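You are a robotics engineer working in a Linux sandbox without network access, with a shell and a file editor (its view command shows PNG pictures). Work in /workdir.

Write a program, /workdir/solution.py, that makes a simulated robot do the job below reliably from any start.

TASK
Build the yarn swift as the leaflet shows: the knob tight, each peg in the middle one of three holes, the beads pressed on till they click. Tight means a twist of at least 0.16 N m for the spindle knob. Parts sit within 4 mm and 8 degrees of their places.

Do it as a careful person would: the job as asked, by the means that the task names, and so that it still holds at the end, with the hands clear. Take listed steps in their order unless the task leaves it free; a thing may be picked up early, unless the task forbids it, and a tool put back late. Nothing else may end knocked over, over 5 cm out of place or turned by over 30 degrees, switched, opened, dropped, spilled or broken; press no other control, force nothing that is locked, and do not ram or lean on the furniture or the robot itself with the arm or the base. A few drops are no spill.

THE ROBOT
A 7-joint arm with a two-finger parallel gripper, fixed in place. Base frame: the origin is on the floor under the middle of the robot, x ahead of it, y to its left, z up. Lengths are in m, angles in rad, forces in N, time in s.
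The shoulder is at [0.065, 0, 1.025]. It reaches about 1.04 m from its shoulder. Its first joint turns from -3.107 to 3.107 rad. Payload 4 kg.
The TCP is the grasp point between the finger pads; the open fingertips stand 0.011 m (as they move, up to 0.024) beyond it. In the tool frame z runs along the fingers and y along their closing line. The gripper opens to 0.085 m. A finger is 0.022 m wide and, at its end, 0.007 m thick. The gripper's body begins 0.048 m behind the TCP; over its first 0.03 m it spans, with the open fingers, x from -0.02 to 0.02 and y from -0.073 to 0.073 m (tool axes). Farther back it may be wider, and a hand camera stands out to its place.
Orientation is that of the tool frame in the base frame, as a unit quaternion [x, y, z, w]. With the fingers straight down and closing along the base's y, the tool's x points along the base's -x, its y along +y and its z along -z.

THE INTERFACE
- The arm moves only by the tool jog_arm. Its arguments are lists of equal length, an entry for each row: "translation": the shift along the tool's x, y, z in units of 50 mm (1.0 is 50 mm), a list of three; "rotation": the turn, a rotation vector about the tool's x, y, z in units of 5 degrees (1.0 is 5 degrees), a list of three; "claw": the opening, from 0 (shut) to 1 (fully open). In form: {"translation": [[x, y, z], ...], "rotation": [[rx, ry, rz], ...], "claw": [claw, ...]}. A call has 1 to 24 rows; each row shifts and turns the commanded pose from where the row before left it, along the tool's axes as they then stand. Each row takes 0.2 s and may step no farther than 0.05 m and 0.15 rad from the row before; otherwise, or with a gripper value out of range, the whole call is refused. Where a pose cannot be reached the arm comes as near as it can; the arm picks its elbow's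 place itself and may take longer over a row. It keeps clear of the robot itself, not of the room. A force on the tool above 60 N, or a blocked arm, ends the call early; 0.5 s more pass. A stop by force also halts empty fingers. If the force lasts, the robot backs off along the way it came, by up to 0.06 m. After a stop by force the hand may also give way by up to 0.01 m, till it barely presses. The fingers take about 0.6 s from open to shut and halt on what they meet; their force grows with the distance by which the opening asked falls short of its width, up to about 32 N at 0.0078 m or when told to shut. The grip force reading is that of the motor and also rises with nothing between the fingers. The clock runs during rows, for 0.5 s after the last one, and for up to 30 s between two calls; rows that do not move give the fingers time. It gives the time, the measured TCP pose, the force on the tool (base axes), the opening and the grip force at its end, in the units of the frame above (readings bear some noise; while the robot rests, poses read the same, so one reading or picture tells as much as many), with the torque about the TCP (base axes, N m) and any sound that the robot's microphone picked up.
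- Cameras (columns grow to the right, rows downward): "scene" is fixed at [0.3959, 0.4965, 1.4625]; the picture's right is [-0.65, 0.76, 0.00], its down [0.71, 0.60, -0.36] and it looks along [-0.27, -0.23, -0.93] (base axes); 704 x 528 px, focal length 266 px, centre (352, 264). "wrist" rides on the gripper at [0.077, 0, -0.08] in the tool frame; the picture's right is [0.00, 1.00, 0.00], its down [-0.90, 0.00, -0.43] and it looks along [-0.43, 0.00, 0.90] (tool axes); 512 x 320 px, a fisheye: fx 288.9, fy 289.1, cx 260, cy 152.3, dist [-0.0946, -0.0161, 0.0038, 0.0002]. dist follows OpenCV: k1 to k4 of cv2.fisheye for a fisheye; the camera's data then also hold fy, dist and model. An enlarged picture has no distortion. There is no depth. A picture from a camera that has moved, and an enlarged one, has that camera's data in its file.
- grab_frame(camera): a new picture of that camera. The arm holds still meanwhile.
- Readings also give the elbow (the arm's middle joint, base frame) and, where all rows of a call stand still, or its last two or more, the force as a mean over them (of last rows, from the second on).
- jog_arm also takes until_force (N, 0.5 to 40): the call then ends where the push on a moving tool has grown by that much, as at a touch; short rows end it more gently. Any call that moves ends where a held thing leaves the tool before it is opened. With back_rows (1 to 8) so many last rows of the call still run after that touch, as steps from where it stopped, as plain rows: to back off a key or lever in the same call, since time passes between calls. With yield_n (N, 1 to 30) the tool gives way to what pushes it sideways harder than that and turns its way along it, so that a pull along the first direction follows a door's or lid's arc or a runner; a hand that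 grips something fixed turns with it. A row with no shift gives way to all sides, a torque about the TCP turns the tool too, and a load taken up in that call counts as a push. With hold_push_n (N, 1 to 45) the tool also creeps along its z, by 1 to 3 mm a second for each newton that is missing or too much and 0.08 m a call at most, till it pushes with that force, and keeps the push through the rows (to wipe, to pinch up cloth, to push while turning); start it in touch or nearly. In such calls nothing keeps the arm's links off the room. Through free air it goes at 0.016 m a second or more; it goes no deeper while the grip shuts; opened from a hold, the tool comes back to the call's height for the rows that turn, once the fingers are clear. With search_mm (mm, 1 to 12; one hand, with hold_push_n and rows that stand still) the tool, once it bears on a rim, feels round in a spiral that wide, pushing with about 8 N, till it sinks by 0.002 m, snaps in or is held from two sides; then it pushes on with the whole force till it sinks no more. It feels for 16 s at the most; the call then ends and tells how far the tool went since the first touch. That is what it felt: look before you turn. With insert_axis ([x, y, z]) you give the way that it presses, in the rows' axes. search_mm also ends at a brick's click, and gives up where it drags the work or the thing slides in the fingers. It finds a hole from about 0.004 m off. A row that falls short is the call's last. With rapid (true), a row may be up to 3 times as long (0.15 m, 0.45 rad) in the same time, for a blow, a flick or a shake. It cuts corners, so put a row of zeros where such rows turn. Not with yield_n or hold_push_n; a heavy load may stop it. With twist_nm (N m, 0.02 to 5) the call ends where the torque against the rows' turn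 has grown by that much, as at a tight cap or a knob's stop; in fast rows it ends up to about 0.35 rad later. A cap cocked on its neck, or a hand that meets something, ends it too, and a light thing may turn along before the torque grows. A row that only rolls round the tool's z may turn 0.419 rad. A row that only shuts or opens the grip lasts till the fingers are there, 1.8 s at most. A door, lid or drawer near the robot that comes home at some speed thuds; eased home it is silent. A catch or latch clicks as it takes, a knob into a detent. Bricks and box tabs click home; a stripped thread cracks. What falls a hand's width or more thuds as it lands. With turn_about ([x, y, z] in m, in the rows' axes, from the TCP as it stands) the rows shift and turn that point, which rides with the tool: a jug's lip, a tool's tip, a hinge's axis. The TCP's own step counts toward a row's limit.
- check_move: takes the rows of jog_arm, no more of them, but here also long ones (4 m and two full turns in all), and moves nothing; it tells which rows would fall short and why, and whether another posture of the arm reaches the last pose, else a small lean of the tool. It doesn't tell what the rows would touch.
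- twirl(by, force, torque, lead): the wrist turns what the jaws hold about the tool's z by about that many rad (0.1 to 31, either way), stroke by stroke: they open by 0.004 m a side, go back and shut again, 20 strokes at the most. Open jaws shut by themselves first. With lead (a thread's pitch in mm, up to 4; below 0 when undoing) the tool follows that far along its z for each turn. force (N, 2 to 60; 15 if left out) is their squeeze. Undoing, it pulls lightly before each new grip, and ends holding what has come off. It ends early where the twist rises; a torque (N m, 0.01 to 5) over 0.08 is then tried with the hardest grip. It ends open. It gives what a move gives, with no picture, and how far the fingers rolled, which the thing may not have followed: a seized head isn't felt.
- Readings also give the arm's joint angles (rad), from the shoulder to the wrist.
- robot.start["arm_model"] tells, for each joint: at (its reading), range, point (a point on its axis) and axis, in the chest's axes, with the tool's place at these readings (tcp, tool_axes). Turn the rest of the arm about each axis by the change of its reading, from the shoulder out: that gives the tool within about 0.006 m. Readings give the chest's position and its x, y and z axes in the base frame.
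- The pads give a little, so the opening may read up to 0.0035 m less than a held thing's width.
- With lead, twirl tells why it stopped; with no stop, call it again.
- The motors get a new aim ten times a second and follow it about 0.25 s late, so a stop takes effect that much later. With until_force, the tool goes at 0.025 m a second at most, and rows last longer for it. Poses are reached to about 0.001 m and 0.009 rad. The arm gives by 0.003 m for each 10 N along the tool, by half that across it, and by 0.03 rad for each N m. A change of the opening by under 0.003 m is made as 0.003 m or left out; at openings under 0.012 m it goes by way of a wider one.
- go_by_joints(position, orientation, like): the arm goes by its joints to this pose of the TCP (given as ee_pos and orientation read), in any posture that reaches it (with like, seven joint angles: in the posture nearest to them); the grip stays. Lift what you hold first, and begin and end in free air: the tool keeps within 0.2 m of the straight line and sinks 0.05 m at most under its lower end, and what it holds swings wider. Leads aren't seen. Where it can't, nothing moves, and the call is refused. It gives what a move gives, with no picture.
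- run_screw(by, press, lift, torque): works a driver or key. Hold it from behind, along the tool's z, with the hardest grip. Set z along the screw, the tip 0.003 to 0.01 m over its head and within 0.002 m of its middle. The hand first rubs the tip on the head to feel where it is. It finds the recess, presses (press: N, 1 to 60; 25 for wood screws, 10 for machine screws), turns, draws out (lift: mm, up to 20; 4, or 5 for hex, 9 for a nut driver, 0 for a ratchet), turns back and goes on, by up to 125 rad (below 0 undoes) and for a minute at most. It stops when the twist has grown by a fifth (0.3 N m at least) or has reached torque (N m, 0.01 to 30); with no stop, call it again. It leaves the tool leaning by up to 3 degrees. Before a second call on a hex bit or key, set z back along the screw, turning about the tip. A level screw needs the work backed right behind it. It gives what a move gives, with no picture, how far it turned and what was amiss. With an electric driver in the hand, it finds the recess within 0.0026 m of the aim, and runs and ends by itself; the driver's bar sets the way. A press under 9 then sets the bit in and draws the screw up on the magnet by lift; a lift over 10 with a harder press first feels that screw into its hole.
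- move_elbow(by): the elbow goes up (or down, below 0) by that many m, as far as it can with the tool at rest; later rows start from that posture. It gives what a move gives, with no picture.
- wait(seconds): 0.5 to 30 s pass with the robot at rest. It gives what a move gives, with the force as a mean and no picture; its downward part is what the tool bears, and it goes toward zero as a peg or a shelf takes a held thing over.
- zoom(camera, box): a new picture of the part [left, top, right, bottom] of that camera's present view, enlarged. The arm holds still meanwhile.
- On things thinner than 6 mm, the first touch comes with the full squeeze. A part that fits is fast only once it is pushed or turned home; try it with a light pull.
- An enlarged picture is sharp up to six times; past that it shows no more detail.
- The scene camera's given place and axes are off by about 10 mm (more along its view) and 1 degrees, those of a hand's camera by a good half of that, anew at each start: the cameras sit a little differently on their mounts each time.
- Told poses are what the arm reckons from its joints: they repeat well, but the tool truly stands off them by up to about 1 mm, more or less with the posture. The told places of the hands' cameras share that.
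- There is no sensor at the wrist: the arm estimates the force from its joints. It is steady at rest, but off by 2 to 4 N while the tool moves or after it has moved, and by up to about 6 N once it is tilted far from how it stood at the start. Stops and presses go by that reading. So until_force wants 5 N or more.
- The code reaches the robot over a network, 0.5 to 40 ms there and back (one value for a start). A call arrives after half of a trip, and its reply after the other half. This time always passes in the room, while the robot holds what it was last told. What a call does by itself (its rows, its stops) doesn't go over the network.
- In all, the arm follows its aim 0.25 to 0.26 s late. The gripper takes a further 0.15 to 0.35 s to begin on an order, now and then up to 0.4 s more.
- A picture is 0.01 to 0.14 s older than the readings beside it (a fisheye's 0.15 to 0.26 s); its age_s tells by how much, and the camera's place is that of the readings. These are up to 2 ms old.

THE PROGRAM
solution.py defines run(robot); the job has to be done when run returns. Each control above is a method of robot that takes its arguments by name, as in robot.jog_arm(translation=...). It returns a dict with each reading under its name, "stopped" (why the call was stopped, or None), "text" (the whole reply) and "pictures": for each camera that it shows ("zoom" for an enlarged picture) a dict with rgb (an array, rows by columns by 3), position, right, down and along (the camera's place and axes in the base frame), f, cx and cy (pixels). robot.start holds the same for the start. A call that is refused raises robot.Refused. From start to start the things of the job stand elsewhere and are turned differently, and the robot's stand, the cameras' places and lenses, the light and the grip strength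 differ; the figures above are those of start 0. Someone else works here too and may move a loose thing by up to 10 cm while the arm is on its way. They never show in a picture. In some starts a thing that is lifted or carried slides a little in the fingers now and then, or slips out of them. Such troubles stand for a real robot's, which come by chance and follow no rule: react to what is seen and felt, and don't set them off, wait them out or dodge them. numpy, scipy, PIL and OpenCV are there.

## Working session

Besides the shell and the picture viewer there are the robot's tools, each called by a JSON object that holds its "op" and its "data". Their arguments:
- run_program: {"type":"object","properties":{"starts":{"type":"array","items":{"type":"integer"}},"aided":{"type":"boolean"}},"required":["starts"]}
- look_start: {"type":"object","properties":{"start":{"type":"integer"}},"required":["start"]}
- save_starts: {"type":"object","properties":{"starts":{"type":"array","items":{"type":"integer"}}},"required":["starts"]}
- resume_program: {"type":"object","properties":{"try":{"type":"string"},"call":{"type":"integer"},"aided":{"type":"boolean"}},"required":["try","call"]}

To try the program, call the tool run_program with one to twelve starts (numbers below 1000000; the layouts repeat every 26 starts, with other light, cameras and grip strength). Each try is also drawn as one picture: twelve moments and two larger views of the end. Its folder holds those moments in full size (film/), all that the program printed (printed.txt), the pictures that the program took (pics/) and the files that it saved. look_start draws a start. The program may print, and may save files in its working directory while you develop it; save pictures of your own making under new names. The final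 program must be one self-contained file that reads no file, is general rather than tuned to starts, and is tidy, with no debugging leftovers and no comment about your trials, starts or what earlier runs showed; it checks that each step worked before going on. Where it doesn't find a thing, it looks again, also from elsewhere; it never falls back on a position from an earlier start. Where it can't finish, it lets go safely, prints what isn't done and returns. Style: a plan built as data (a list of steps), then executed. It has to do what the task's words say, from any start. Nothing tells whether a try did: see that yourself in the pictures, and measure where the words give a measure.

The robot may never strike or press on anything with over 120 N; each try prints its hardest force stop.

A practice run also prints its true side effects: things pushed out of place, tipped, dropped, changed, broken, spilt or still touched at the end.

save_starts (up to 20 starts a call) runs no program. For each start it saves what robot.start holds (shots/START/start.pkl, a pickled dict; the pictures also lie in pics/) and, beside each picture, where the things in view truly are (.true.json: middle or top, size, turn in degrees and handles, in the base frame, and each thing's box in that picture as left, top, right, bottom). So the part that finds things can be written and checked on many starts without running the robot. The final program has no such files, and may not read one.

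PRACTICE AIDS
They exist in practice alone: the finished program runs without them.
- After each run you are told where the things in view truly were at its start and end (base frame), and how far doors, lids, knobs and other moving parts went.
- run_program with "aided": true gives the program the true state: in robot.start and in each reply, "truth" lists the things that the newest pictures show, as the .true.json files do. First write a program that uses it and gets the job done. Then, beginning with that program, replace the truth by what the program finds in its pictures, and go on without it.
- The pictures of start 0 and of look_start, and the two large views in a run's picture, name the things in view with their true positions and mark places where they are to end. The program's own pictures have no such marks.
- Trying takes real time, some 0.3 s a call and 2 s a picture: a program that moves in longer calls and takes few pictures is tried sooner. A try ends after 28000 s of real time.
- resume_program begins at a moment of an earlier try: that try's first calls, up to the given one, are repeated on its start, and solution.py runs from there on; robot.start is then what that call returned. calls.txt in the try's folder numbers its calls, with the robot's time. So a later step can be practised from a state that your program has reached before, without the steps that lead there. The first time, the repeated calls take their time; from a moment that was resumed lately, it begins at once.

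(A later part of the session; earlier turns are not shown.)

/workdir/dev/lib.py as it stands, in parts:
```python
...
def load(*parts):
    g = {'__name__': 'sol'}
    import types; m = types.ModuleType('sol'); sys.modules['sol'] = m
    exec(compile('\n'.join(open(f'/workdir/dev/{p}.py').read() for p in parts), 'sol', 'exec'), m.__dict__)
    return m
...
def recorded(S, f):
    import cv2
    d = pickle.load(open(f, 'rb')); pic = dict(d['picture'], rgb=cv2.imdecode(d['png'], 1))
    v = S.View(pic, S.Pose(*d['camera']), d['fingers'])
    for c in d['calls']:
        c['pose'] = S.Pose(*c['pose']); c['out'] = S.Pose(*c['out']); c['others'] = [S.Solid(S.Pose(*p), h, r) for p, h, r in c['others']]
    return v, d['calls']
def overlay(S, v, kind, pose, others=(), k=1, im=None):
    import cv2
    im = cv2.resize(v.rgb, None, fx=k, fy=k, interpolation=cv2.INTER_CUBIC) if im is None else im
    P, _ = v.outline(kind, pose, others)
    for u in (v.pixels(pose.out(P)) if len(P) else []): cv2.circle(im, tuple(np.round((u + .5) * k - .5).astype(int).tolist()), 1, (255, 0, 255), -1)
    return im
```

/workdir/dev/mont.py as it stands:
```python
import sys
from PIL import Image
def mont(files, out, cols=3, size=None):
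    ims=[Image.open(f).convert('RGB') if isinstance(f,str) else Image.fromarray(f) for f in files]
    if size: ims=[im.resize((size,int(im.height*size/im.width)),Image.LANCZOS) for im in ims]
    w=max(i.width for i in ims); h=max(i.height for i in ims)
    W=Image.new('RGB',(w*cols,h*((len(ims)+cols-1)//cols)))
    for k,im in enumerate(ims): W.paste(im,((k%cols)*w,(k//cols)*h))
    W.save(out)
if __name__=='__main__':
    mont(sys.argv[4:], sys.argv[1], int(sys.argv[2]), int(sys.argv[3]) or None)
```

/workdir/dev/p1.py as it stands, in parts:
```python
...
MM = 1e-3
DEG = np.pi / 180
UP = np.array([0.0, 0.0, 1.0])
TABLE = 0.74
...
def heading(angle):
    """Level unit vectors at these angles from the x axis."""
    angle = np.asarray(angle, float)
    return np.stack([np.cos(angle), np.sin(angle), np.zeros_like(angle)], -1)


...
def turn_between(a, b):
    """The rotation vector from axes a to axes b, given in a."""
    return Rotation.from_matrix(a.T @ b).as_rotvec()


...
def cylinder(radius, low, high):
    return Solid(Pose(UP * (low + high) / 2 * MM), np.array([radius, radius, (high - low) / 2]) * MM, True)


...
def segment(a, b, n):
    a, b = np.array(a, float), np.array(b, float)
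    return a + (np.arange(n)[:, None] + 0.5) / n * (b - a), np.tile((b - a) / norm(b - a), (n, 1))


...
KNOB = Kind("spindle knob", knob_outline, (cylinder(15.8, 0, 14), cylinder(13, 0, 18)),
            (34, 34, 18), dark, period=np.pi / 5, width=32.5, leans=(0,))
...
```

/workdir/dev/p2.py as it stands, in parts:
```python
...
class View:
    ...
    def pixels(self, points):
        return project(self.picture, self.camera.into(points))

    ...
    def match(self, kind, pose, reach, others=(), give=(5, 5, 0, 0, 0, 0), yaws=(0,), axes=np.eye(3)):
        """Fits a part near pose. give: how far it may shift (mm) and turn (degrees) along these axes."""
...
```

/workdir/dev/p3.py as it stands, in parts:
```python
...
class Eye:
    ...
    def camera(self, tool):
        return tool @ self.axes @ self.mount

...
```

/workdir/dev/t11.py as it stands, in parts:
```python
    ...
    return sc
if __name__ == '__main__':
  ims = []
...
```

```bash
cd /workdir/runs; awk '/== ball bearing/{p=1} p' 014_start0/log.txt | cut -c1-210 | head -48
```

```text
== ball bearing on the spindle  t=201
   t208.5 [289.2 480.5 211.5] F [2.1 0.4 1.3] M [-0.21, 0.46, -0.06] w84.8  
   t211.7 [391.8 260.5 212.1] F [ 0.5 -1.1 -1.3] M [0.12, 0.23, 0.14] w84.8  
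   t212.7 [391.8 260.5 212. ] F [ 0.5 -1.2 -1.3] M [0.14, 0.2, 0.16] w84.8  
   t214.2 [391.8 260.6 212. ] F [ 0.4 -0.9 -1.3] M [0.11, 0.2, 0.14] w50.8  
   t215.7 [423.8 255.   85.7] F [ 1.  -0.9 -0.6] M [0.2, 0.02, 0.22] w50.8  
   t216.8 [423.7 254.8  86.1] F [ 0.9 -0.5 -1.3] M [0.11, 0.0, 0.16] w50.8  
   v53 ball bearing q0.99 n160 at [427.01 254.53   0.06] d [-0.16  0.1   0.06] rot [0. 0. 0.]
   t218.3 [423.5 254.8  68.5] F [ 0.1 -0.3  1.3] M [0.15, 0.12, 0.17] w50.8  
   t221.0 [423.9 254.9  26. ] F [ 1.3 -2.3  0.7] M [0.31, 0.29, 0.35] w50.8  
   t222.8 [423.9 254.8  26. ] F [ 1.2 -2.3 -0.6] M [0.32, 0.21, 0.33] w39.3  
   t224.5 [423.4 255.6  59.4] F [ 0.1  1.3 -1.9] M [-0.21, 0.01, -0.15] w39.3  
   t229.3 [333.5 453.3 153.4] F [ 0.4 -1.9 -1.7] M [0.19, 0.11, 0.17] w39.3  
   t230.3 [333.7 453.2 153.6] F [ 0.4 -1.9 -1.5] M [0.18, 0.14, 0.15] w39.3  
   v54 ball bearing q0.92 n152 at [335.26 456.24 127.44] d [-0.01  0.4  -0.16] rot [ 0.29 -0.29 -0.  ]
   v54 base q0.89 n208 at [361.6  499.23   0.  ] d [-0.24  0.43  0.  ] rot [0. 0. 0.]
   t232.1 [360.4 495.8 146.1] F [ 3.4 -0.3 -0.5] M [-0.11, 0.36, 0.22] w39.3  
   t233.2 [359.7 496.3 138.1] F [ 1.6 -0.7  0.6] M [-0.03, 0.21, 0.19] w39.3  
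   t234.9 [360.  496.5 126. ] F [ 0.6 -1.3 -0.9] M [0.08, 0.12, 0.23] w39.3  
   t236.8 [360.4 496.3 115.3] F [ 0.3 -1.4  1.6] M [0.13, 0.07, 0.14] w39.3  
   t238.4 [360.2 496.7 110.9] F [1.9 0.1 2.5] M [-0.06, 0.25, 0.16] w39.3 stopped in row 5: the force on the tool changed by as much as was aske 
   t239.8 [360.1 496.8 110.9] F [1.7 0.1 2.6] M [-0.08, 0.22, 0.21] w39.3 stopped in row 4: the force on the tool changed by as much as was aske 
   t241.2 [360.1 496.8 110.8] F [1.5 0.1 2.8] M [-0.09, 0.2, 0.21] w38.8 stopped in row 4: the force on the tool changed by as much as was aske 
   t248.7 [359.9 496.8  80.8] F [ 1.4 -1.5  0.1] M [0.2, 0.15, 0.19] w38.8 stopped in row 4: it sank and bears again, or is held from two sides;  {'the tool went since the first touch': [-0.0003, 0.0002, -0.029
   t250.0 [359.9 496.8  80.8] F [ 1.3 -1.7  0.1] M [0.22, 0.16, 0.21] w38.8 stopped in row 4: the force on the tool changed by as much as was aske 
   t251.3 [360.  496.7  80.8] F [ 1.7 -2.   0.8] M [0.15, 0.31, 0.28] w38.8 stopped in row 4: the force on the tool changed by as much as was aske 
   t255.0 [360.1 497.1 142. ] F [-0.1 -1.6 -1.8] M [0.34, 0.0, -0.09] w38.8  
ball bearing on the spindle: the ball bearing doesn't go on; trying again
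   t257.0 [333.9 452.9 154.5] F [ 1.4 -0.5  0.3] M [-0.02, 0.23, 0.22] w38.8  
   t258.0 [333.9 453.1 154.4] F [ 1.7 -0.4  0.2] M [-0.02, 0.25, 0.22] w38.8  
   v55 ball bearing q0.95 n150 at [335.18 455.59 128.61] d [-0.19 -0.36  0.4 ] rot [ 0.41 -0.36  0.  ]
   v55 base q0.95 n205 at [360.29 497.43   0.  ] d [-1.31 -1.8   0.  ] rot [0. 0. 0.]
   t259.8 [359.2 495.  146.1] F [ 0.4 -2.4 -0.4] M [0.18, -0.05, 0.09] w38.8  
   t260.9 [359.4 495.1 138. ] F [1.4 0.2 2. ] M [-0.16, 0.28, 0.16] w38.8  
   t262.8 [359.3 495.  125.9] F [ 0.5 -2.2  0.4] M [0.17, 0.19, 0.05] w38.8  
   t265.1 [359.6 495.3 116.2] F [1.5 0.6 0.6] M [-0.02, 0.18, 0.24] w38.8 stopped in row 7: the force on the tool changed by as much as was aske 
   t266.6 [359.6 495.2 116.2] F [1.8 0.3 0.9] M [-0.03, 0.23, 0.24] w38.8 stopped in row 5: the force on the tool changed by as much as was aske 
   t268.1 [359.6 495.2 116.1] F [0.8 0.9 0.9] M [-0.14, 0.07, 0.24] w38.8 stopped in row 5: the force on the tool changed by as much as was aske 
   t274.9 [358.7 495.3  99.7] F [ 1.6 -0.5  3.2] M [0.04, 0.14, 0.19] w38.8 stopped in row 4: it sank and bears again, or is held from two sides;  {'the tool went since the first touch': [-0.0009, -0.0001, -0.0
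   t276.2 [358.7 495.3  99.7] F [ 1.2 -0.7  2.9] M [0.11, 0.14, 0.18] w38.8 stopped in row 4: the force on the tool changed by as much as was aske 
   t277.7 [359.1 495.3  96.4] F [2.2 0.4 0.8] M [0.05, 0.15, 0.16] w38.8 stopped in row 5: the force on the tool changed by as much as was aske 
   t279.0 [359.1 495.3  96.4] F [2.1 0.4 0.7] M [0.05, 0.17, 0.17] w38.8 stopped in row 4: the force on the tool changed by as much as was aske 
   t280.3 [359.1 495.3  96.3] F [2.1 0.2 0.7] M [0.07, 0.15, 0.14] w38.8 stopped in row 4: the force on the tool changed by as much as was aske 
   t283.2 [359.1 495.2 142.7] F [ 3.9  0.2 -0.6] M [-0.08, 0.48, -0.04] w38.8  
ball bearing on the spindle: the ball bearing doesn't go on; trying again
   t285.2 [333.8 452.5 153.6] F [0.5 0.9 0.9] M [-0.33, 0.18, 0.07] w38.8  
   t286.2 [333.8 452.5 153.7] F [0.6 0.7 1. ] M [-0.3, 0.2, 0.07] w38.8  
   v56 ball bearing q0.94 n150 at [334.72 454.74 127.73] d [-0.09 -0.09 -0.16] rot [-0.27  0.29  0.  ]
```

```bash
cd /workdir/runs; grep -n "until_force\|def lower\|def down" ../dev/e*.py | cut -c1-170 | head -20; awk '/== knob/{p=1} p' 014_start6/log.txt | cut -c1-230 | head -60 | tail -42
```

```text
../dev/e3.py:21:        a.line([p[0],p[1],.745],step=0.001,until_force=5); print(a.r['text'][-200:]) if lean else 0
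../dev/e4.py:25:        h.settle(g + .015 * UP); h.line(g, .004, until_force=8); h.settle(g); h.set_opening(0)
../dev/e4.py:45:            ok = h.line(Pose(at_height(goal.p, TABLE + z * MM), goal.R) @ hold.inverse(), .002, until_force=8)
../dev/e5.py:22:    h.line(g + .022 * UP, until_force=8); h.settle(g + .022 * UP); h.line(g, .004, until_force=8); h.settle(g); h.set_opening(0)
../dev/e5.py:35:    h.shift(-.016 * UP, .001, until_force=6); print('knob z', ((h.pose @ hold).p - base.pose.p) / MM)
../dev/e6.py:27:        h.settle(g + up * UP); h.line(g, .004, until_force=8); h.settle(g); h.set_opening(0)
../dev/e6.py:45:            ok = h.shift(-(.002 if k is not DISC else .012) * UP, .002 if k is not DISC else .004, still=1) if k is not DISC else h.line(Pose(tgt + z*MM*U
   t912.0 [604.5 313.9 207.2] F [-0.2 -0.2 -2.3] M [0.14, -0.08, 0.16] w85.1  
   t913.2 [604.5 313.9 207.2] F [-0.2 -0.2 -2.4] M [0.12, -0.07, 0.16] w43.2  
   t914.8 [602.5 311.7  84.7] F [ 0.   1.6 -0.6] M [-0.3, 0.03, 0.13] w43.2  
   t915.8 [602.2 311.6  84.6] F [-0.2  1.7 -0.6] M [-0.3, 0.02, 0.15] w43.2  
   v197 spindle knob q0.54 n70 at [600.45 312.18  -4.08] d [-1.86  0.1  -4.08] rot [ 0.    0.   -0.34]
   t917.2 [602.5 313.   66.3] F [ 1.1  0.2 -2. ] M [-0.04, 0.09, 0.26] w43.2  
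   t920.1 [602.6 313.3  24.3] F [-0.1  1.1 -0.1] M [-0.27, -0.23, 0.38] w43.2  
   t921.7 [602.7 313.3  24.6] F [-0.1  1.2 -0.1] M [-0.27, -0.18, 0.36] w33.7  
   t923.5 [602.5 313.4  58.5] F [-0.4  0.9 -1.1] M [-0.28, -0.11, 0.08] w33.7  
   t927.6 [490.8 476.9 151.5] F [ 0.2  1.1 -0.4] M [-0.19, 0.1, 0.32] w33.7  
   t928.6 [491.  476.8 151.8] F [ 0.2  1.1 -0.4] M [-0.17, 0.1, 0.32] w33.7  
   v198 spindle knob q0.90 n70 at [487.37 472.25 122.09] d [-3.25 -4.11 -5.11] rot [-3.36 -3.86  1.01]
   v198 base q0.98 n99 at [522.25 510.52   0.  ] d [ 0.01 -0.27  0.  ] rot [0. 0. 0.]
   t930.5 [528.6 512.4 149. ] F [-0.2  0.9 -1.1] M [-0.2, -0.2, 0.14] w33.7  
   t931.6 [527.6 513.4 142. ] F [ 0.8  1.4 -0.2] M [-0.19, -0.14, 0.25] w33.7  
   t933.6 [527.6 513.3 132.6] F [-0.1  0.9  2. ] M [-0.15, -0.23, 0.31] w33.7  
   t934.9 [527.7 513.6 132.3] F [ 0.   0.6 -0.3] M [-0.21, -0.19, 0.11] w33.1 stopped in row 4: the force on the tool changed by as much as was aske 
   t936.3 [527.2 513.  132.2] F [-0.2  0.6  1.6] M [-0.27, -0.1, 0.17] w33.1 stopped in row 4: the force on the tool changed by as much as was aske 
   t959.6 [525.9 512.5 129.1] F [-0.1  1.8 -1.2] M [-0.21, -0.06, 0.24] w5.2 the grip shut on nothing {'fingers rolled': 2.967, 'strokes': 2}
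   t989.3 [525.2 511.6 131.5] F [0.  1.  0.2] M [-0.24, -0.11, 0.01] w12.8 it turns too hard, or the strokes slip, at about 0.11 N m {'fingers rolled': 0.419, 'strokes': 3}
   t991.6 [525.2 511.6 131.6] F [ 0.5  0.6 -0.3] M [-0.2, -0.11, 0.02] w0.0 the jaws are shut, and hold nothing {'fingers rolled': 0.0, 'strokes': 0}
   t993.6 [525.2 511.6 131.6] F [ 0.4  0.6 -0.3] M [-0.2, -0.11, 0.04] w0.0 the jaws are shut, and hold nothing {'fingers rolled': 0.0, 'strokes': 0}
   t995.6 [525.2 511.6 131.6] F [ 0.4  0.5 -0.3] M [-0.19, -0.12, 0.03] w0.0 the jaws are shut, and hold nothing {'fingers rolled': 0.0, 'strokes': 0}
   t997.7 [525.2 511.6 131.6] F [ 0.4  0.5 -0.3] M [-0.18, -0.15, 0.02] w0.0 the jaws are shut, and hold nothing {'fingers rolled': 0.0, 'strokes': 0}
   t999.7 [525.2 511.6 131.6] F [ 0.3  0.5 -0.2] M [-0.19, -0.13, 0.03] w0.0 the jaws are shut, and hold nothing {'fingers rolled': 0.0, 'strokes': 0}
knob, screwed tight: the knob doesn't get tight; trying again
   t1002.2 [525.2 511.6 131.6] F [ 0.3  0.5 -0.1] M [-0.19, -0.11, 0.03] w0.0  
   t1004.5 [495.5 478.  260. ] F [-0.1  0.4  1.2] M [0.06, 0.11, 0.01] w84.8  
   t1005.5 [495.6 478.2 259.6] F [-0.2  0.4  1.1] M [0.07, 0.05, -0.01] w84.8  
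   t1006.6 [495.6 478.2 259.8] F [-0.2  0.3  1.1] M [0.07, 0.04, -0.02] w84.8  
   v199 spindle knob q0.74 n70 at [580.89 603.53 -14.57] d [  1.89   2.53 -14.57] rot [  0.     0.   -11.34]
   v199 spindle knob q0.56 n70 at [581.32 603.58 -15.07] d [  2.32   2.58 -15.07] rot [ 0.    0.   10.89]
   v199 spindle knob q0.71 n70 at [580.95 603.63 -14.9 ] d [  1.95   2.63 -14.9 ] rot [0.   0.   0.28]
knob, screwed tight: the fingers can't get at the spindle knob; trying again
knob, screwed tight: the fingers can't get at the spindle knob; trying again
knob, screwed tight: the fingers can't get at the spindle knob; trying again
knob, screwed tight: the fingers can't get at the spindle knob; trying again
knob, screwed tight: the fingers can't get at the spindle knob; trying again
knob, screwed tight: the fingers can't get at the spindle knob; trying again
Stopped at 'knob, screwed tight': the fingers can't get at the spindle knob.
Not done: knob, screwed tight; peg 1 in its middle hole; peg 2 in its middle hole; peg 3 in its middle hole; peg 4 in its middle hole; disc 1 over its peg; disc 2 over its peg; disc 3 over its peg; disc 4 over its peg; bead 1, cli
   t1009.5 [342.  310.1 319.5] F [ 1.2 -0.3  0.4] M [-0.02, 0.21, 0.23] w84.8  
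```

```bash
cd /workdir/runs; grep "spindle knob q" 014_start6/log.txt 014_start1/log.txt | cut -c1-140; cd ../dev; python3 mont.py ../tmp/m.png 4 450 ../runs/014_start6/v19{7,8,9}.jpg $(grep "spindle knob q" ../runs/014_start1/log.txt | tail -4 | awk '{printf "../runs/014_start1/v%03d.jpg\n", substr($1,2)}' | uniq)
```

```text
014_start6/log.txt:   v9 spindle knob q0.71 n70 at [534.22 350.05 -18.79] d [  9.22  -3.95 -18.79] rot [0.   0.   4.31]
014_start6/log.txt:   v9 spindle knob q0.70 n70 at [533.64 350.13 -18.03] d [  8.64  -3.87 -18.03] rot [ 0.    0.   -7.42]
014_start6/log.txt:   v9 spindle knob q0.74 n70 at [531.36 350.44 -14.9 ] d [  6.36  -3.56 -14.9 ] rot [ 0.    0.   15.81]
014_start6/log.txt:   v16 spindle knob q0.73 n70 at [527.68 352.3  -11.98] d [ -1.32   4.3  -11.98] rot [  0.     0.   -12.29]
014_start6/log.txt:   v16 spindle knob q0.66 n70 at [527.38 352.53 -12.17] d [ -1.62   4.53 -12.17] rot [ 0.    0.   10.41]
014_start6/log.txt:   v16 spindle knob q0.66 n70 at [527.43 352.78 -12.47] d [ -1.57   4.78 -12.47] rot [ 0.    0.   -1.65]
014_start6/log.txt:   v20 spindle knob q0.73 n70 at [733.62 298.5    2.14] d [-3.38 -9.5   2.14] rot [0.   0.   1.46]
014_start6/log.txt:   v20 spindle knob q0.74 n70 at [733.29 297.76   3.15] d [ -3.71 -10.24   3.15] rot [ 0.    0.   -4.81]
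014_start6/log.txt:   v20 spindle knob q0.76 n70 at [733.67 298.16   2.59] d [-3.33 -9.84  2.59] rot [0.   0.   2.59]
014_start6/log.txt:   v21 spindle knob q0.71 n70 at [530.74 350.51  -7.1 ] d [-1.26 -2.49 -7.1 ] rot [ 0.    0.   12.37]
014_start6/log.txt:   v21 spindle knob q0.70 n70 at [529.52 350.78 -13.19] d [ -2.48  -2.22 -13.19] rot [0.   0.   0.64]
014_start6/log.txt:   v21 spindle knob q0.70 n70 at [529.67 350.74 -12.37] d [ -2.33  -2.26 -12.37] rot [  0.     0.   -11.24]
014_start6/log.txt:   v46 spindle knob q0.74 n70 at [531.81 350.31 -15.57] d [  7.81  -3.69 -15.57] rot [ 0.    0.   13.35]
014_start6/log.txt:   v46 spindle knob q0.77 n70 at [534.81 349.89 -19.68] d [ 10.81  -4.11 -19.68] rot [0.   0.   1.58]
014_start6/log.txt:   v46 spindle knob q0.74 n70 at [534.32 349.97 -19.04] d [ 10.32  -4.03 -19.04] rot [  0.     0.   -10.52]
014_start6/log.txt:   v53 spindle knob q0.67 n70 at [527.54 353.9  -13.52] d [ -1.46   5.9  -13.52] rot [ 0.    0.   -4.55]
014_start6/log.txt:   v53 spindle knob q0.73 n70 at [527.75 352.7  -12.22] d [ -1.25   4.7  -12.22] rot [  0.     0.   -15.46]
014_start6/log.txt:   v53 spindle knob q0.67 n70 at [527.54 353.85 -13.46] d [ -1.46   5.85 -13.46] rot [0.   0.   7.27]
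014_start6/log.txt:   v57 spindle knob q0.51 n70 at [739.27 311.35 -18.13] d [  4.27  -2.65 -18.13] rot [ 0.    0.   -0.32]
014_start6/log.txt:   v57 spindle knob q0.46 n70 at [731.29 313.97   6.64] d [-3.71 -0.03  6.64] rot [ 0.    0.   -4.75]
014_start6/log.txt:   v57 spindle knob q0.57 n70 at [736.37 311.84 -11.83] d [  1.37  -2.16 -11.83] rot [ 0.   0.  -0.4]
014_start6/log.txt:   v58 spindle knob q0.67 n70 at [530.43 350.75  -7.81] d [-1.07 -1.75 -7.81] rot [ 0.    0.   12.83]
014_start6/log.txt:   v58 spindle knob q0.70 n70 at [529.1  351.   -14.48] d [ -2.4   -1.5  -14.48] rot [0.   0.   0.81]
014_start6/log.txt:   v58 spindle knob q0.70 n70 at [529.13 351.   -14.35] d [ -2.37  -1.5  -14.35] rot [  0.     0.   -11.23]
014_start6/log.txt:   v83 spindle knob q0.67 n70 at [535.95 349.8  -21.27] d [ 11.95  -4.2  -21.27] rot [0.   0.   2.66]
014_start6/log.txt:   v83 spindle knob q0.67 n70 at [535.93 349.8  -21.25] d [ 11.93  -4.2  -21.25] rot [ 0.    0.   -9.14]
014_start6/log.txt:   v83 spindle knob q0.83 n70 at [536.31 350.08 -21.54] d [ 12.31  -3.92 -21.54] rot [ 0.    0.   15.64]
014_start6/log.txt:   v90 spindle knob q0.71 n70 at [527.6  352.85 -12.58] d [ -0.4    4.85 -12.58] rot [  0.    0.  -13.8]
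014_start6/log.txt:   v90 spindle knob q0.67 n70 at [527.34 352.57 -12.09] d [ -0.66   4.57 -12.09] rot [0.   0.   9.54]
014_start6/log.txt:   v90 spindle knob q0.69 n70 at [527.34 353.06 -12.78] d [ -0.66   5.06 -12.78] rot [ 0.    0.   -1.92]
014_start6/log.txt:   v94 spindle knob q0.71 n70 at [733.31 298.24   2.27] d [ -3.69 -10.76   2.27] rot [ 0.    0.   -2.17]
014_start6/log.txt:   v94 spindle knob q0.79 n70 at [733.33 297.84   2.8 ] d [ -3.67 -11.16   2.8 ] rot [0.   0.   5.33]
014_start6/log.txt:   v94 spindle knob q0.74 n70 at [733.51 298.36   2.06] d [ -3.49 -10.64   2.06] rot [0.   0.   0.15]
014_start6/log.txt:   v95 spindle knob q0.66 n70 at [530.42 350.67  -7.81] d [-1.58 -2.33 -7.81] rot [ 0.    0.   12.65]
014_start6/log.txt:   v95 spindle knob q0.70 n70 at [529.07 350.95 -14.59] d [ -2.93  -2.05 -14.59] rot [0.   0.   0.88]
014_start6/log.txt:   v95 spindle knob q0.70 n70 at [529.11 350.92 -14.37] d [ -2.89  -2.08 -14.37] rot [  0.    0.  -11.1]
014_start6/log.txt:   v120 spindle knob q0.77 n70 at [533.18 349.88 -17.46] d [  7.68  -3.62 -17.46] rot [ 0.    0.   13.43]
014_start6/log.txt:   v120 spindle knob q0.67 n70 at [536.04 349.47 -21.39] d [ 10.54  -4.03 -21.39] rot [0.  0.  0.9]
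014_start6/log.txt:   v120 spindle knob q0.74 n70 at [534.92 349.57 -19.91] d [  9.42  -3.93 -19.91] rot [  0.     0.   -10.48]
014_start6/log.txt:   v127 spindle knob q0.71 n70 at [527.22 352.21 -12.14] d [ -1.78   4.21 -12.14] rot [ 0.    0.   -5.09]
014_start6/log.txt:   v127 spindle knob q0.77 n70 at [527.56 352.09 -12.  ] d [ -1.44   4.09 -12.  ] rot [  0.     0.   -14.56]
014_start6/log.txt:   v127 spindle knob q0.71 n70 at [527.22 352.15 -12.08] d [ -1.78   4.15 -12.08] rot [0.   0.   6.33]
014_start6/log.txt:   v131 spindle knob q0.47 n70 at [734.89 314.28  -1.53] d [-1.11 -0.72 -1.53] rot [ 0.  0. 13.]
014_start6/log.txt:   v131 spindle knob q0.57 n70 at [740.68 311.3  -20.53] d [  4.68  -3.7  -20.53] rot [ 0.    0.   -1.34]
014_start6/log.txt:   v131 spindle knob q0.46 n70 at [733.47 314.15   1.88] d [-2.53 -0.85  1.88] rot [ 0.    0.   -7.46]
014_start6/log.txt:   v132 spindle knob q0.70 n70 at [529.53 350.96 -14.46] d [ -2.47  -2.04 -14.46] rot [ 0.    0.   12.56]
014_start6/log.txt:   v132 spindle knob q0.76 n70 at [529.38 351.02 -15.33] d [ -2.62  -1.98 -15.33] rot [0.  0.  0.7]
014_start6/log.txt:   v132 spindle knob q0.76 n70 at [529.46 350.99 -14.88] d [ -2.54  -2.01 -14.88] rot [  0.     0.   -11.42]
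014_start6/log.txt:   v156 spindle knob q0.69 n70 at [536.92 348.44 -11.23] d [  3.92  -2.56 -11.23] rot [0.   0.   3.51]
014_start6/log.txt:   v156 spindle knob q0.69 n70 at [536.96 348.44 -11.27] d [  3.96  -2.56 -11.27] rot [ 0.    0.   -8.47]
014_start6/log.txt:   v156 spindle knob q0.73 n70 at [531.66 349.09  -4.28] d [-1.34 -1.91 -4.28] rot [ 0.    0.   15.83]
014_start6/log.txt:   v164 spindle knob q0.51 n70 at [738.05 309.08 -10.44] d [  1.05  -1.92 -10.44] rot [0.   0.   3.89]
014_start6/log.txt:   v164 spindle knob q0.51 n70 at [737.98 309.08 -10.29] d [  0.98  -1.92 -10.29] rot [ 0.    0.   -3.11]
014_start6/log.txt:   v164 spindle knob q0.51 n70 at [736.71 309.06  -7.74] d [-0.29 -1.94 -7.74] rot [ 0.    0.   -4.59]
014_start6/log.txt:   v171 spindle knob q0.46 n70 at [733.54 310.64   3.67] d [-4.46 -3.36  3.67] rot [0.   0.   0.74]
014_start6/log.txt:   v171 spindle knob q0.46 n70 at [735.16 308.96   3.75] d [-2.84 -5.04  3.75] rot [  0.     0.   -12.01]
014_start6/log.txt:   v171 spindle knob q0.41 n70 at [735.61 314.06  -3.55] d [-2.39  0.06 -3.55] rot [ 0.    0.   -6.47]
014_start6/log.txt:   v175 spindle knob q0.96 n70 at [527.64 349.01  -0.71] d [-0.87 -0.57 -0.71] rot [ 0.    0.   -0.55]
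014_start6/log.txt:   v197 spindle knob q0.54 n70 at [600.45 312.18  -4.08] d [-1.86  0.1  -4.08] rot [ 0.    0.   -0.34]
014_start6/log.txt:   v198 spindle knob q0.90 n70 at [487.37 472.25 122.09] d [-3.25 -4.11 -5.11] rot [-3.36 -3.86  1.01]
014_start6/log.txt:   v199 spindle knob q0.74 n70 at [580.89 603.53 -14.57] d [  1.89   2.53 -14.57] rot [  0.     0.   -11.34]
014_start6/log.txt:   v199 spindle knob q0.56 n70 at [581.32 603.58 -15.07] d [  2.32   2.58 -15.07] rot [ 0.    0.   10.89]
014_start6/log.txt:   v199 spindle knob q0.71 n70 at [580.95 603.63 -14.9 ] d [  1.95   2.63 -14.9 ] rot [0.   0.   0.28]
014_start1/log.txt:   v16 spindle knob q0.83 n70 at [619.96 350.16  -2.69] d [-1.04 -2.84 -2.69] rot [ 0.    0.   -9.85]
014_start1/log.txt:   v16 spindle knob q0.86 n70 at [619.52 350.03  -0.12] d [-1.48 -2.97 -0.12] rot [ 0.    0.   13.75]
014_start1/log.txt:   v16 spindle knob q0.80 n70 at [620.06 350.21  -3.35] d [-0.94 -2.79 -3.35] rot [0.   0.   1.95]
014_start1/log.txt:   v17 spindle knob q0.66 n70 at [670.88 428.12  -1.73] d [-2.12 -2.88 -1.73] rot [ 0.    0.   -2.88]
014_start1/log.txt:   v17 spindle knob q0.53 n70 at [671.48 428.88  -4.17] d [-1.52 -2.12 -4.17] rot [0.   0.   3.31]
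014_start1/log.txt:   v17 spindle knob q0.70 n70 at [670.83 428.12  -1.66] d [-2.17 -2.88 -1.66] rot [0.   0.   2.32]
014_start1/log.txt:   v49 spindle knob q0.93 n70 at [616.16 371.02 -17.88] d [ -4.34  11.52 -17.88] rot [ 0.    0.   -2.08]
014_start1/log.txt:   v49 spindle knob q0.64 n70 at [619.13 354.83  -1.16] d [-1.37 -4.67 -1.16] rot [0.   0.   4.38]
014_start1/log.txt:   v49 spindle knob q0.83 n70 at [615.91 372.92 -20.18] d [ -4.59  13.42 -20.18] rot [ 0.    0.   -6.19]
014_start1/log.txt:   v51 spindle knob q0.67 n70 at [670.03 431.14  -2.18] d [-2.97 -2.86 -2.18] rot [ 0.    0.   -2.62]
014_start1/log.txt:   v51 spindle knob q0.56 n70 at [670.7  432.02  -4.94] d [-2.3  -1.98 -4.94] rot [0.   0.   3.27]
014_start1/log.txt:   v51 spindle knob q0.70 n70 at [670.06 431.21  -2.37] d [-2.94 -2.79 -2.37] rot [0.   0.   2.66]
014_start1/log.txt:   v60 spindle knob q0.49 n70 at [729.86 381.59   6.57] d [-4.14  1.59  6.57] rot [ 0.    0.   -1.09]
014_start1/log.txt:   v60 spindle knob q0.50 n70 at [730.33 381.29   4.83] d [-3.67  1.29  4.83] rot [ 0.    0.   -1.48]
014_start1/log.txt:   v60 spindle knob q0.47 n70 at [730.38 381.19   4.5 ] d [-3.62  1.19  4.5 ] rot [ 0.    0.   -2.07]
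014_start1/log.txt:   v76 spindle knob q0.37 n70 at [619.45 353.     1.17] d [ 0.33 -1.78  1.17] rot [ 0.    0.   -3.61]
014_start1/log.txt:   v77 spindle knob q0.97 n70 at [619.01 352.64   0.85] d [-1.99 -3.36  0.85] rot [  0.     0.   -10.19]
014_start1/log.txt:   v77 spindle knob q0.97 n70 at [619.01 352.64   0.8 ] d [-1.99 -3.36  0.8 ] rot [ 0.    0.   13.71]
014_start1/log.txt:   v77 spindle knob q0.97 n70 at [619.01 352.64   0.83] d [-1.99 -3.36  0.83] rot [0.   0.   1.78]
014_start1/log.txt:   v78 spindle knob q0.60 n70 at [617.11 351.09  -3.7 ] d [-1.94 -1.57 -3.7 ] rot [0.   0.   0.12]
014_start1/log.txt:   v79 spindle knob q0.90 n70 at [442.8  464.41 121.99] d [-3.21 -4.27 -5.11] rot [-4.02 -3.78  1.65]
```

View /workdir/tmp/m.png

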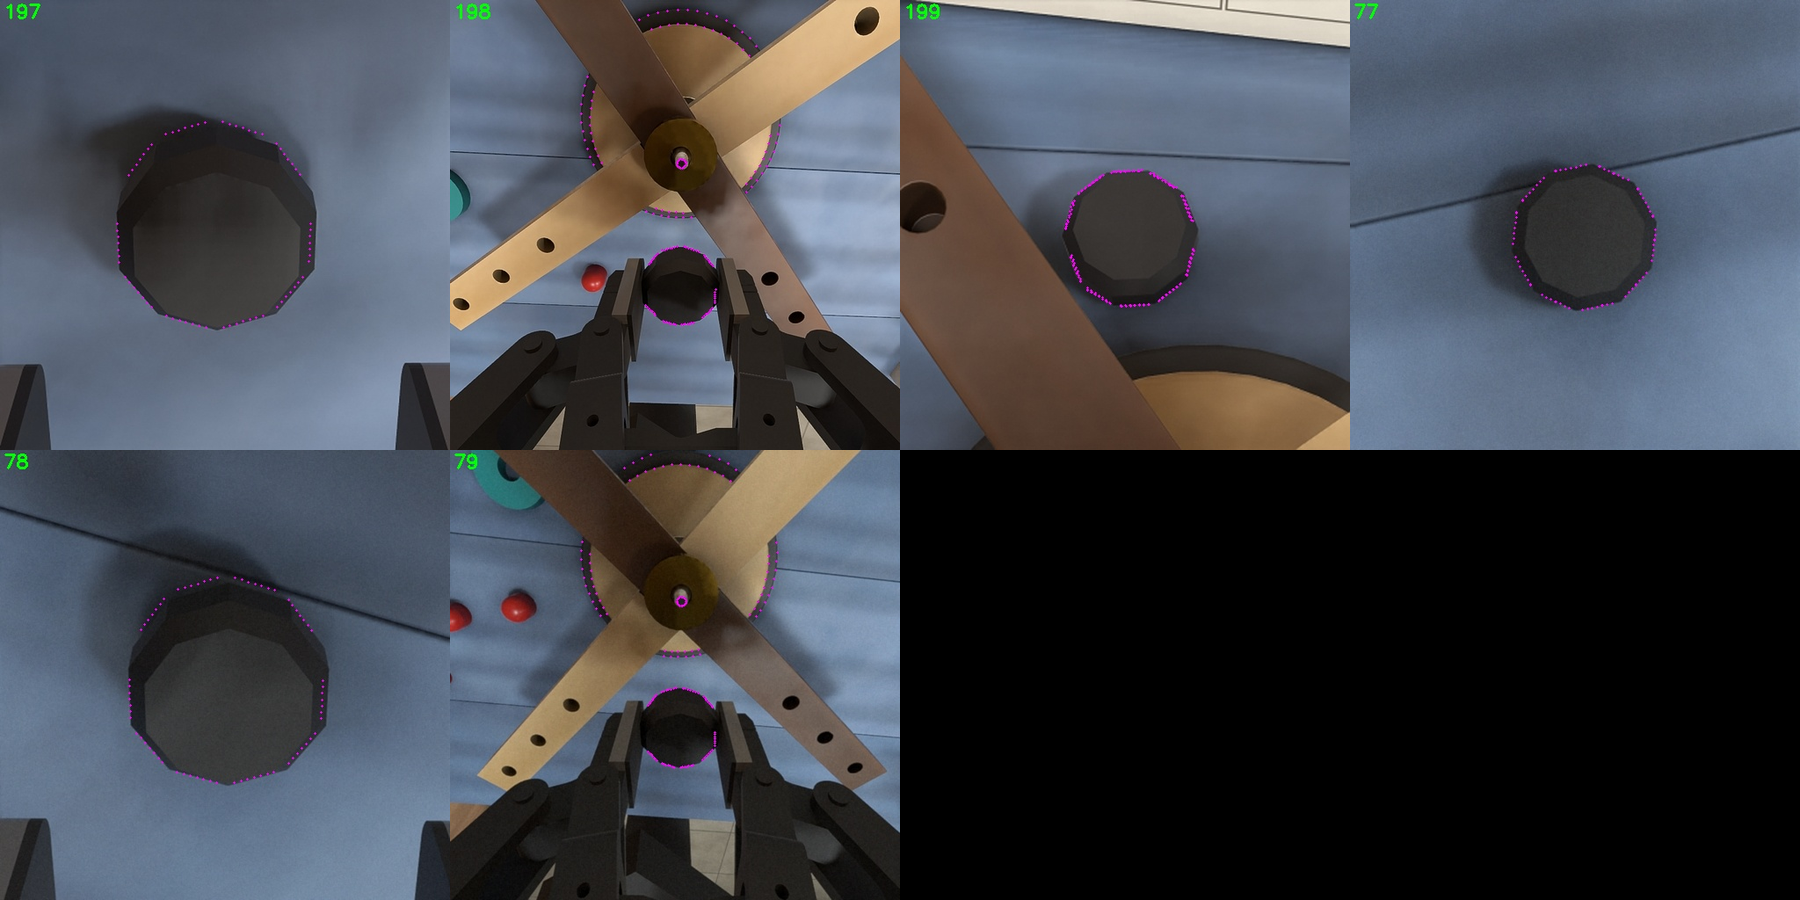

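```bash
cd /workdir/dev; cat > t13.py <<'EOF'
from lib import *
import glob, cv2, itertools
S = load('p1','p2','p3','p4','p5','p6'); from sol import *
def mk(prof, inner):
    def outline(eye):
        edges = []
        P = np.array(prof, float); d = np.diff(P, axis=0)
        for side in range(10):
            out = heading((side + 0.5) * np.pi / 5)
            facets = [-UP] + [dz*out - dr*np.cos(np.pi/10)*UP for dr, dz in d] + [UP]
            for (r, z), below, above in zip(prof, facets, facets[1:]):
                a, b = r * heading(np.array([side, side + 1]) * np.pi / 5) + z * UP
                u, w = below @ (eye - a), above @ (eye - a)
                if u*w < 0 or (inner and z == 18 and w > 0):
                    edges.append(segment(0.9 * a + 0.1 * b, 0.1 * a + 0.9 * b, 7))
        return edges
    return replace(KNOB, outline=outline, solids=(cylinder(13,0,18), cylinder(15.5, 5, 13)))
V = []
for s, ns in ((6,(46,53,58,175,197,199)), (1,(49,76,77,78))):
    for n in ns:
        v, calls = recorded(S, '../runs/014_start%d/v%03d.pkl' % (s, n))
        c = max([c for c in calls if 'knob' in c['kind']], key=lambda c: c['q'])
        ray = c['out'].out(.018*UP) - v.camera.p; p = c['out'] + ray*(TABLE - c['out'].p[2])/ray[2]
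        V.append((v, p))
if __name__ == '__main__':
  for prof in ([(14,0),(17,4),(17,14),(14.05,18)], [(14,0),(17.3,4),(17.3,14),(14.05,18)], [(14,0),(17,3),(17,14),(14.05,18)], [(14,0),(17,5),(17,14),(14.05,18)], [(14,0),(17,6),(17,14),(14.05,18)], [(16,0),(17,4),(17,14),(14.05,18)]):
    k = mk(prof, True); ms = [v.match(k, p, .005, give=(5,5,3,0,0,8), yaws=np.array([-12,0,12])*DEG) for v,p in V]
    print(prof, np.array([m.quality for m in ms]), np.array([(m.pose.p[2]-TABLE)/MM for m in ms]))
  k = mk([(14,0),(17,4),(17,14),(14.05,18)], True); ims=[]
  for v,p in V[3:5]+V[7:8]+V[9:]:
    m = v.match(k, p, .005, give=(5,5,3,0,0,8), yaws=np.array([-12,0,12])*DEG)
    rgb = v.rgb; v.rgb = (255*(rgb/255.)**.5).astype(np.uint8); im = overlay(S, v, k, m.pose, k=1); v.rgb = rgb
    x,y = v.pixels(m.pose.out(.009*UP)).astype(int); ims.append(cv2.resize(im[max(0,y-200):y+200, max(0,x-200):x+200], (480,480)))
  mont(ims, '../tmp/m.png', 4)
EOF
python3 t13.py
```

```text
[(14, 0), (17, 4), (17, 14), (14.05, 18)] [0.86 0.83 0.89 1.   0.82 0.73 0.88 0.7  0.99 0.7 ] [-11.15  -6.11  -9.14   0.14  -0.11  -0.46   0.98   0.47   0.48   0.33]
[(14, 0), (17.3, 4), (17.3, 14), (14.05, 18)] [0.84 0.79 0.84 0.86 0.79 0.71 0.85 0.69 0.99 0.7 ] [-13.62 -10.48 -11.92  -1.34  -1.01  -2.75  -1.53  -0.58  -3.62  -0.83]
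[(14, 0), (17, 3), (17, 14), (14.05, 18)] [0.85 0.77 0.89 1.   0.85 0.72 0.87 0.75 0.99 0.79] [-11.93  -6.57  -9.13   0.05   0.02   0.22  -0.53   0.53   0.46   0.44]
[(14, 0), (17, 5), (17, 14), (14.05, 18)] [0.83 0.84 0.89 0.99 0.89 0.84 0.9  0.81 0.99 0.79] [-11.55  -6.03  -9.13   0.27  -0.16  -0.48   2.07   0.28   0.49   0.11]
[(14, 0), (17, 6), (17, 14), (14.05, 18)] [0.88 0.85 0.89 0.99 0.92 0.84 0.87 0.81 0.99 0.88] [-10.48  -3.13  -9.05   0.35   0.11   0.48   3.26   0.59   0.51   0.5 ]
[(16, 0), (17, 4), (17, 14), (14.05, 18)] [0.87 0.72 0.89 1.   0.86 0.73 0.85 0.77 0.99 0.77] [-11.79  -9.93  -9.14   0.14  -0.1   -0.14  -7.98   0.46   0.48   0.29]
```

View /workdir/tmp/m.png

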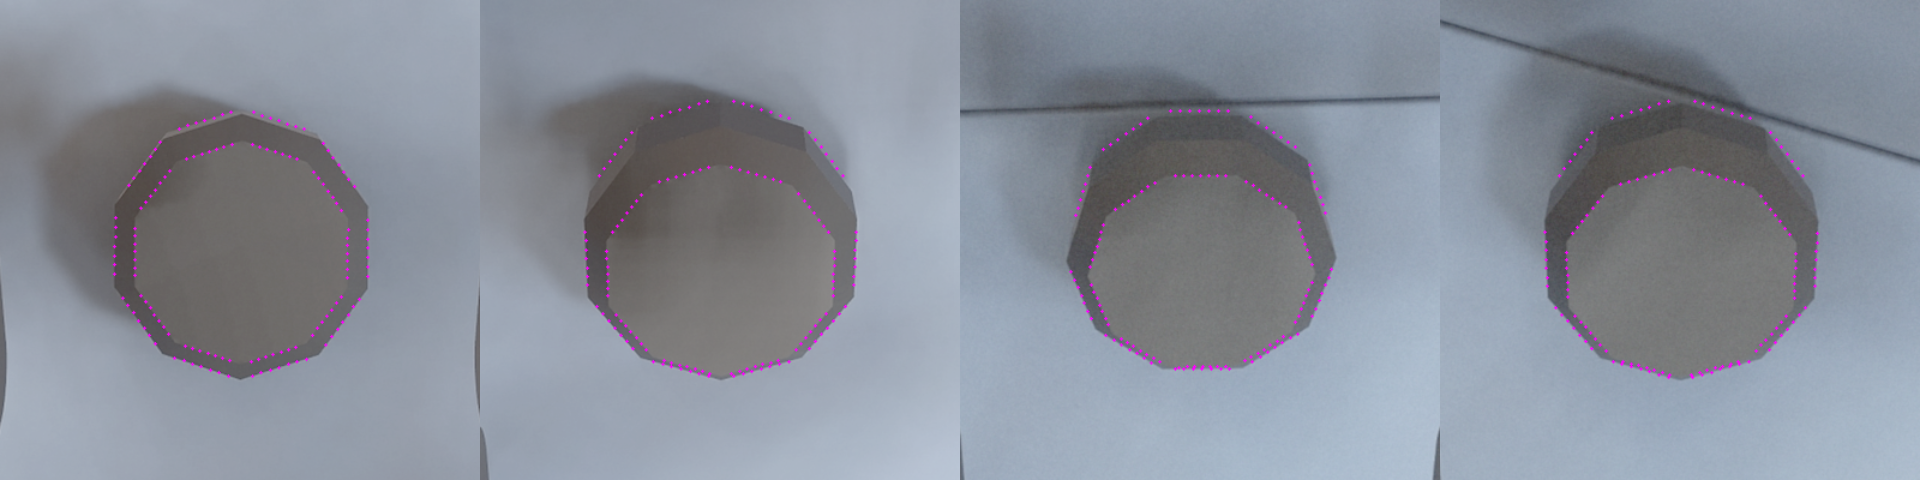

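```bash
cd /workdir/dev; cat > t14.py <<'EOF'
from t13 import *
for prof in ([(12,0),(17,6.5),(17,14),(14.05,18)], [(12,0),(17,7),(17,14),(14.05,18)], [(12,0),(17,8),(17,14),(14.05,18)], [(12,0),(17,9),(17,14),(14.05,18)], [(12,0),(17,8),(17,15),(14.05,18)],[(12,0),(17,7),(17,13),(14.05,18)]):
    k = mk(prof, True); ms = [v.match(k, p, .005, give=(5,5,3,0,0,8), yaws=np.array([-12,0,12])*DEG) for v,p in V]
    print(prof, np.array([m.quality for m in ms]), np.array([(m.pose.p[2]-TABLE)/MM for m in ms])[3:])
k = mk([(12,0),(17,7),(17,14),(14.05,18)], True); ims=[]
for f in ('../runs/014_start6/v198.pkl','../runs/014_start1/v079.pkl'):
    v, calls = recorded(S, f); c = calls[0]
    m = v.match(k, c['pose'], .006, give=c['give'], axes=c['axes']); print(m.quality, m.count, (m.pose.p - c['pose'].p)/MM, turn_between(c['pose'].R, m.pose.R)/DEG)
    rgb = v.rgb; v.rgb = (255*(rgb/255.)**.5).astype(np.uint8); im = overlay(S, v, k, m.pose, k=3); v.rgb = rgb
    x,y = 3*v.pixels(m.pose.out(.009*UP)).astype(int); ims.append(im[max(0,y-300):y+300, max(0,x-300):x+300])
mont(ims, '../tmp/m.png', 2)
EOF
python3 t14.py
```

```text
[(12, 0), (17, 6.5), (17, 14), (14.05, 18)] [0.96 0.87 0.89 0.99 0.87 0.83 0.86 0.72 0.99 0.79] [0.36 0.16 0.88 0.82 0.56 0.53 0.59]
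[(12, 0), (17, 7), (17, 14), (14.05, 18)] [0.89 0.85 0.89 0.96 0.81 0.76 0.84 0.71 0.99 0.71] [0.36 0.09 0.81 0.74 0.41 0.54 0.47]
[(12, 0), (17, 8), (17, 14), (14.05, 18)] [0.79 0.79 0.9  0.9  0.8  0.71 0.8  0.72 0.99 0.7 ] [ 0.28 -0.02 -0.04  0.39  0.35  0.57  0.38]
[(12, 0), (17, 9), (17, 14), (14.05, 18)] [0.76 0.78 0.91 0.9  0.8  0.73 0.79 0.74 0.99 0.71] [ 0.14 -0.02  0.16  0.18  0.36  0.59  0.37]
[(12, 0), (17, 8), (17, 15), (14.05, 18)] [0.67 0.8  0.9  0.9  0.6  0.71 0.81 0.61 0.99 0.5 ] [-0.37 -0.38 -2.68 -0.82 -1.7   0.   -0.22]
[(12, 0), (17, 7), (17, 13), (14.05, 18)] [0.9  0.85 0.89 0.86 0.63 0.76 0.83 0.52 0.99 0.68] [1.22 2.34 4.52 2.07 2.95 1.18 2.15]
0.8412698412698413 126 [0.58 0.66 0.57] [-0.02 -0.77  0.17]
0.8157894736842105 114 [0.51 1.05 0.45] [-0.17 -0.9  -0.54]
```

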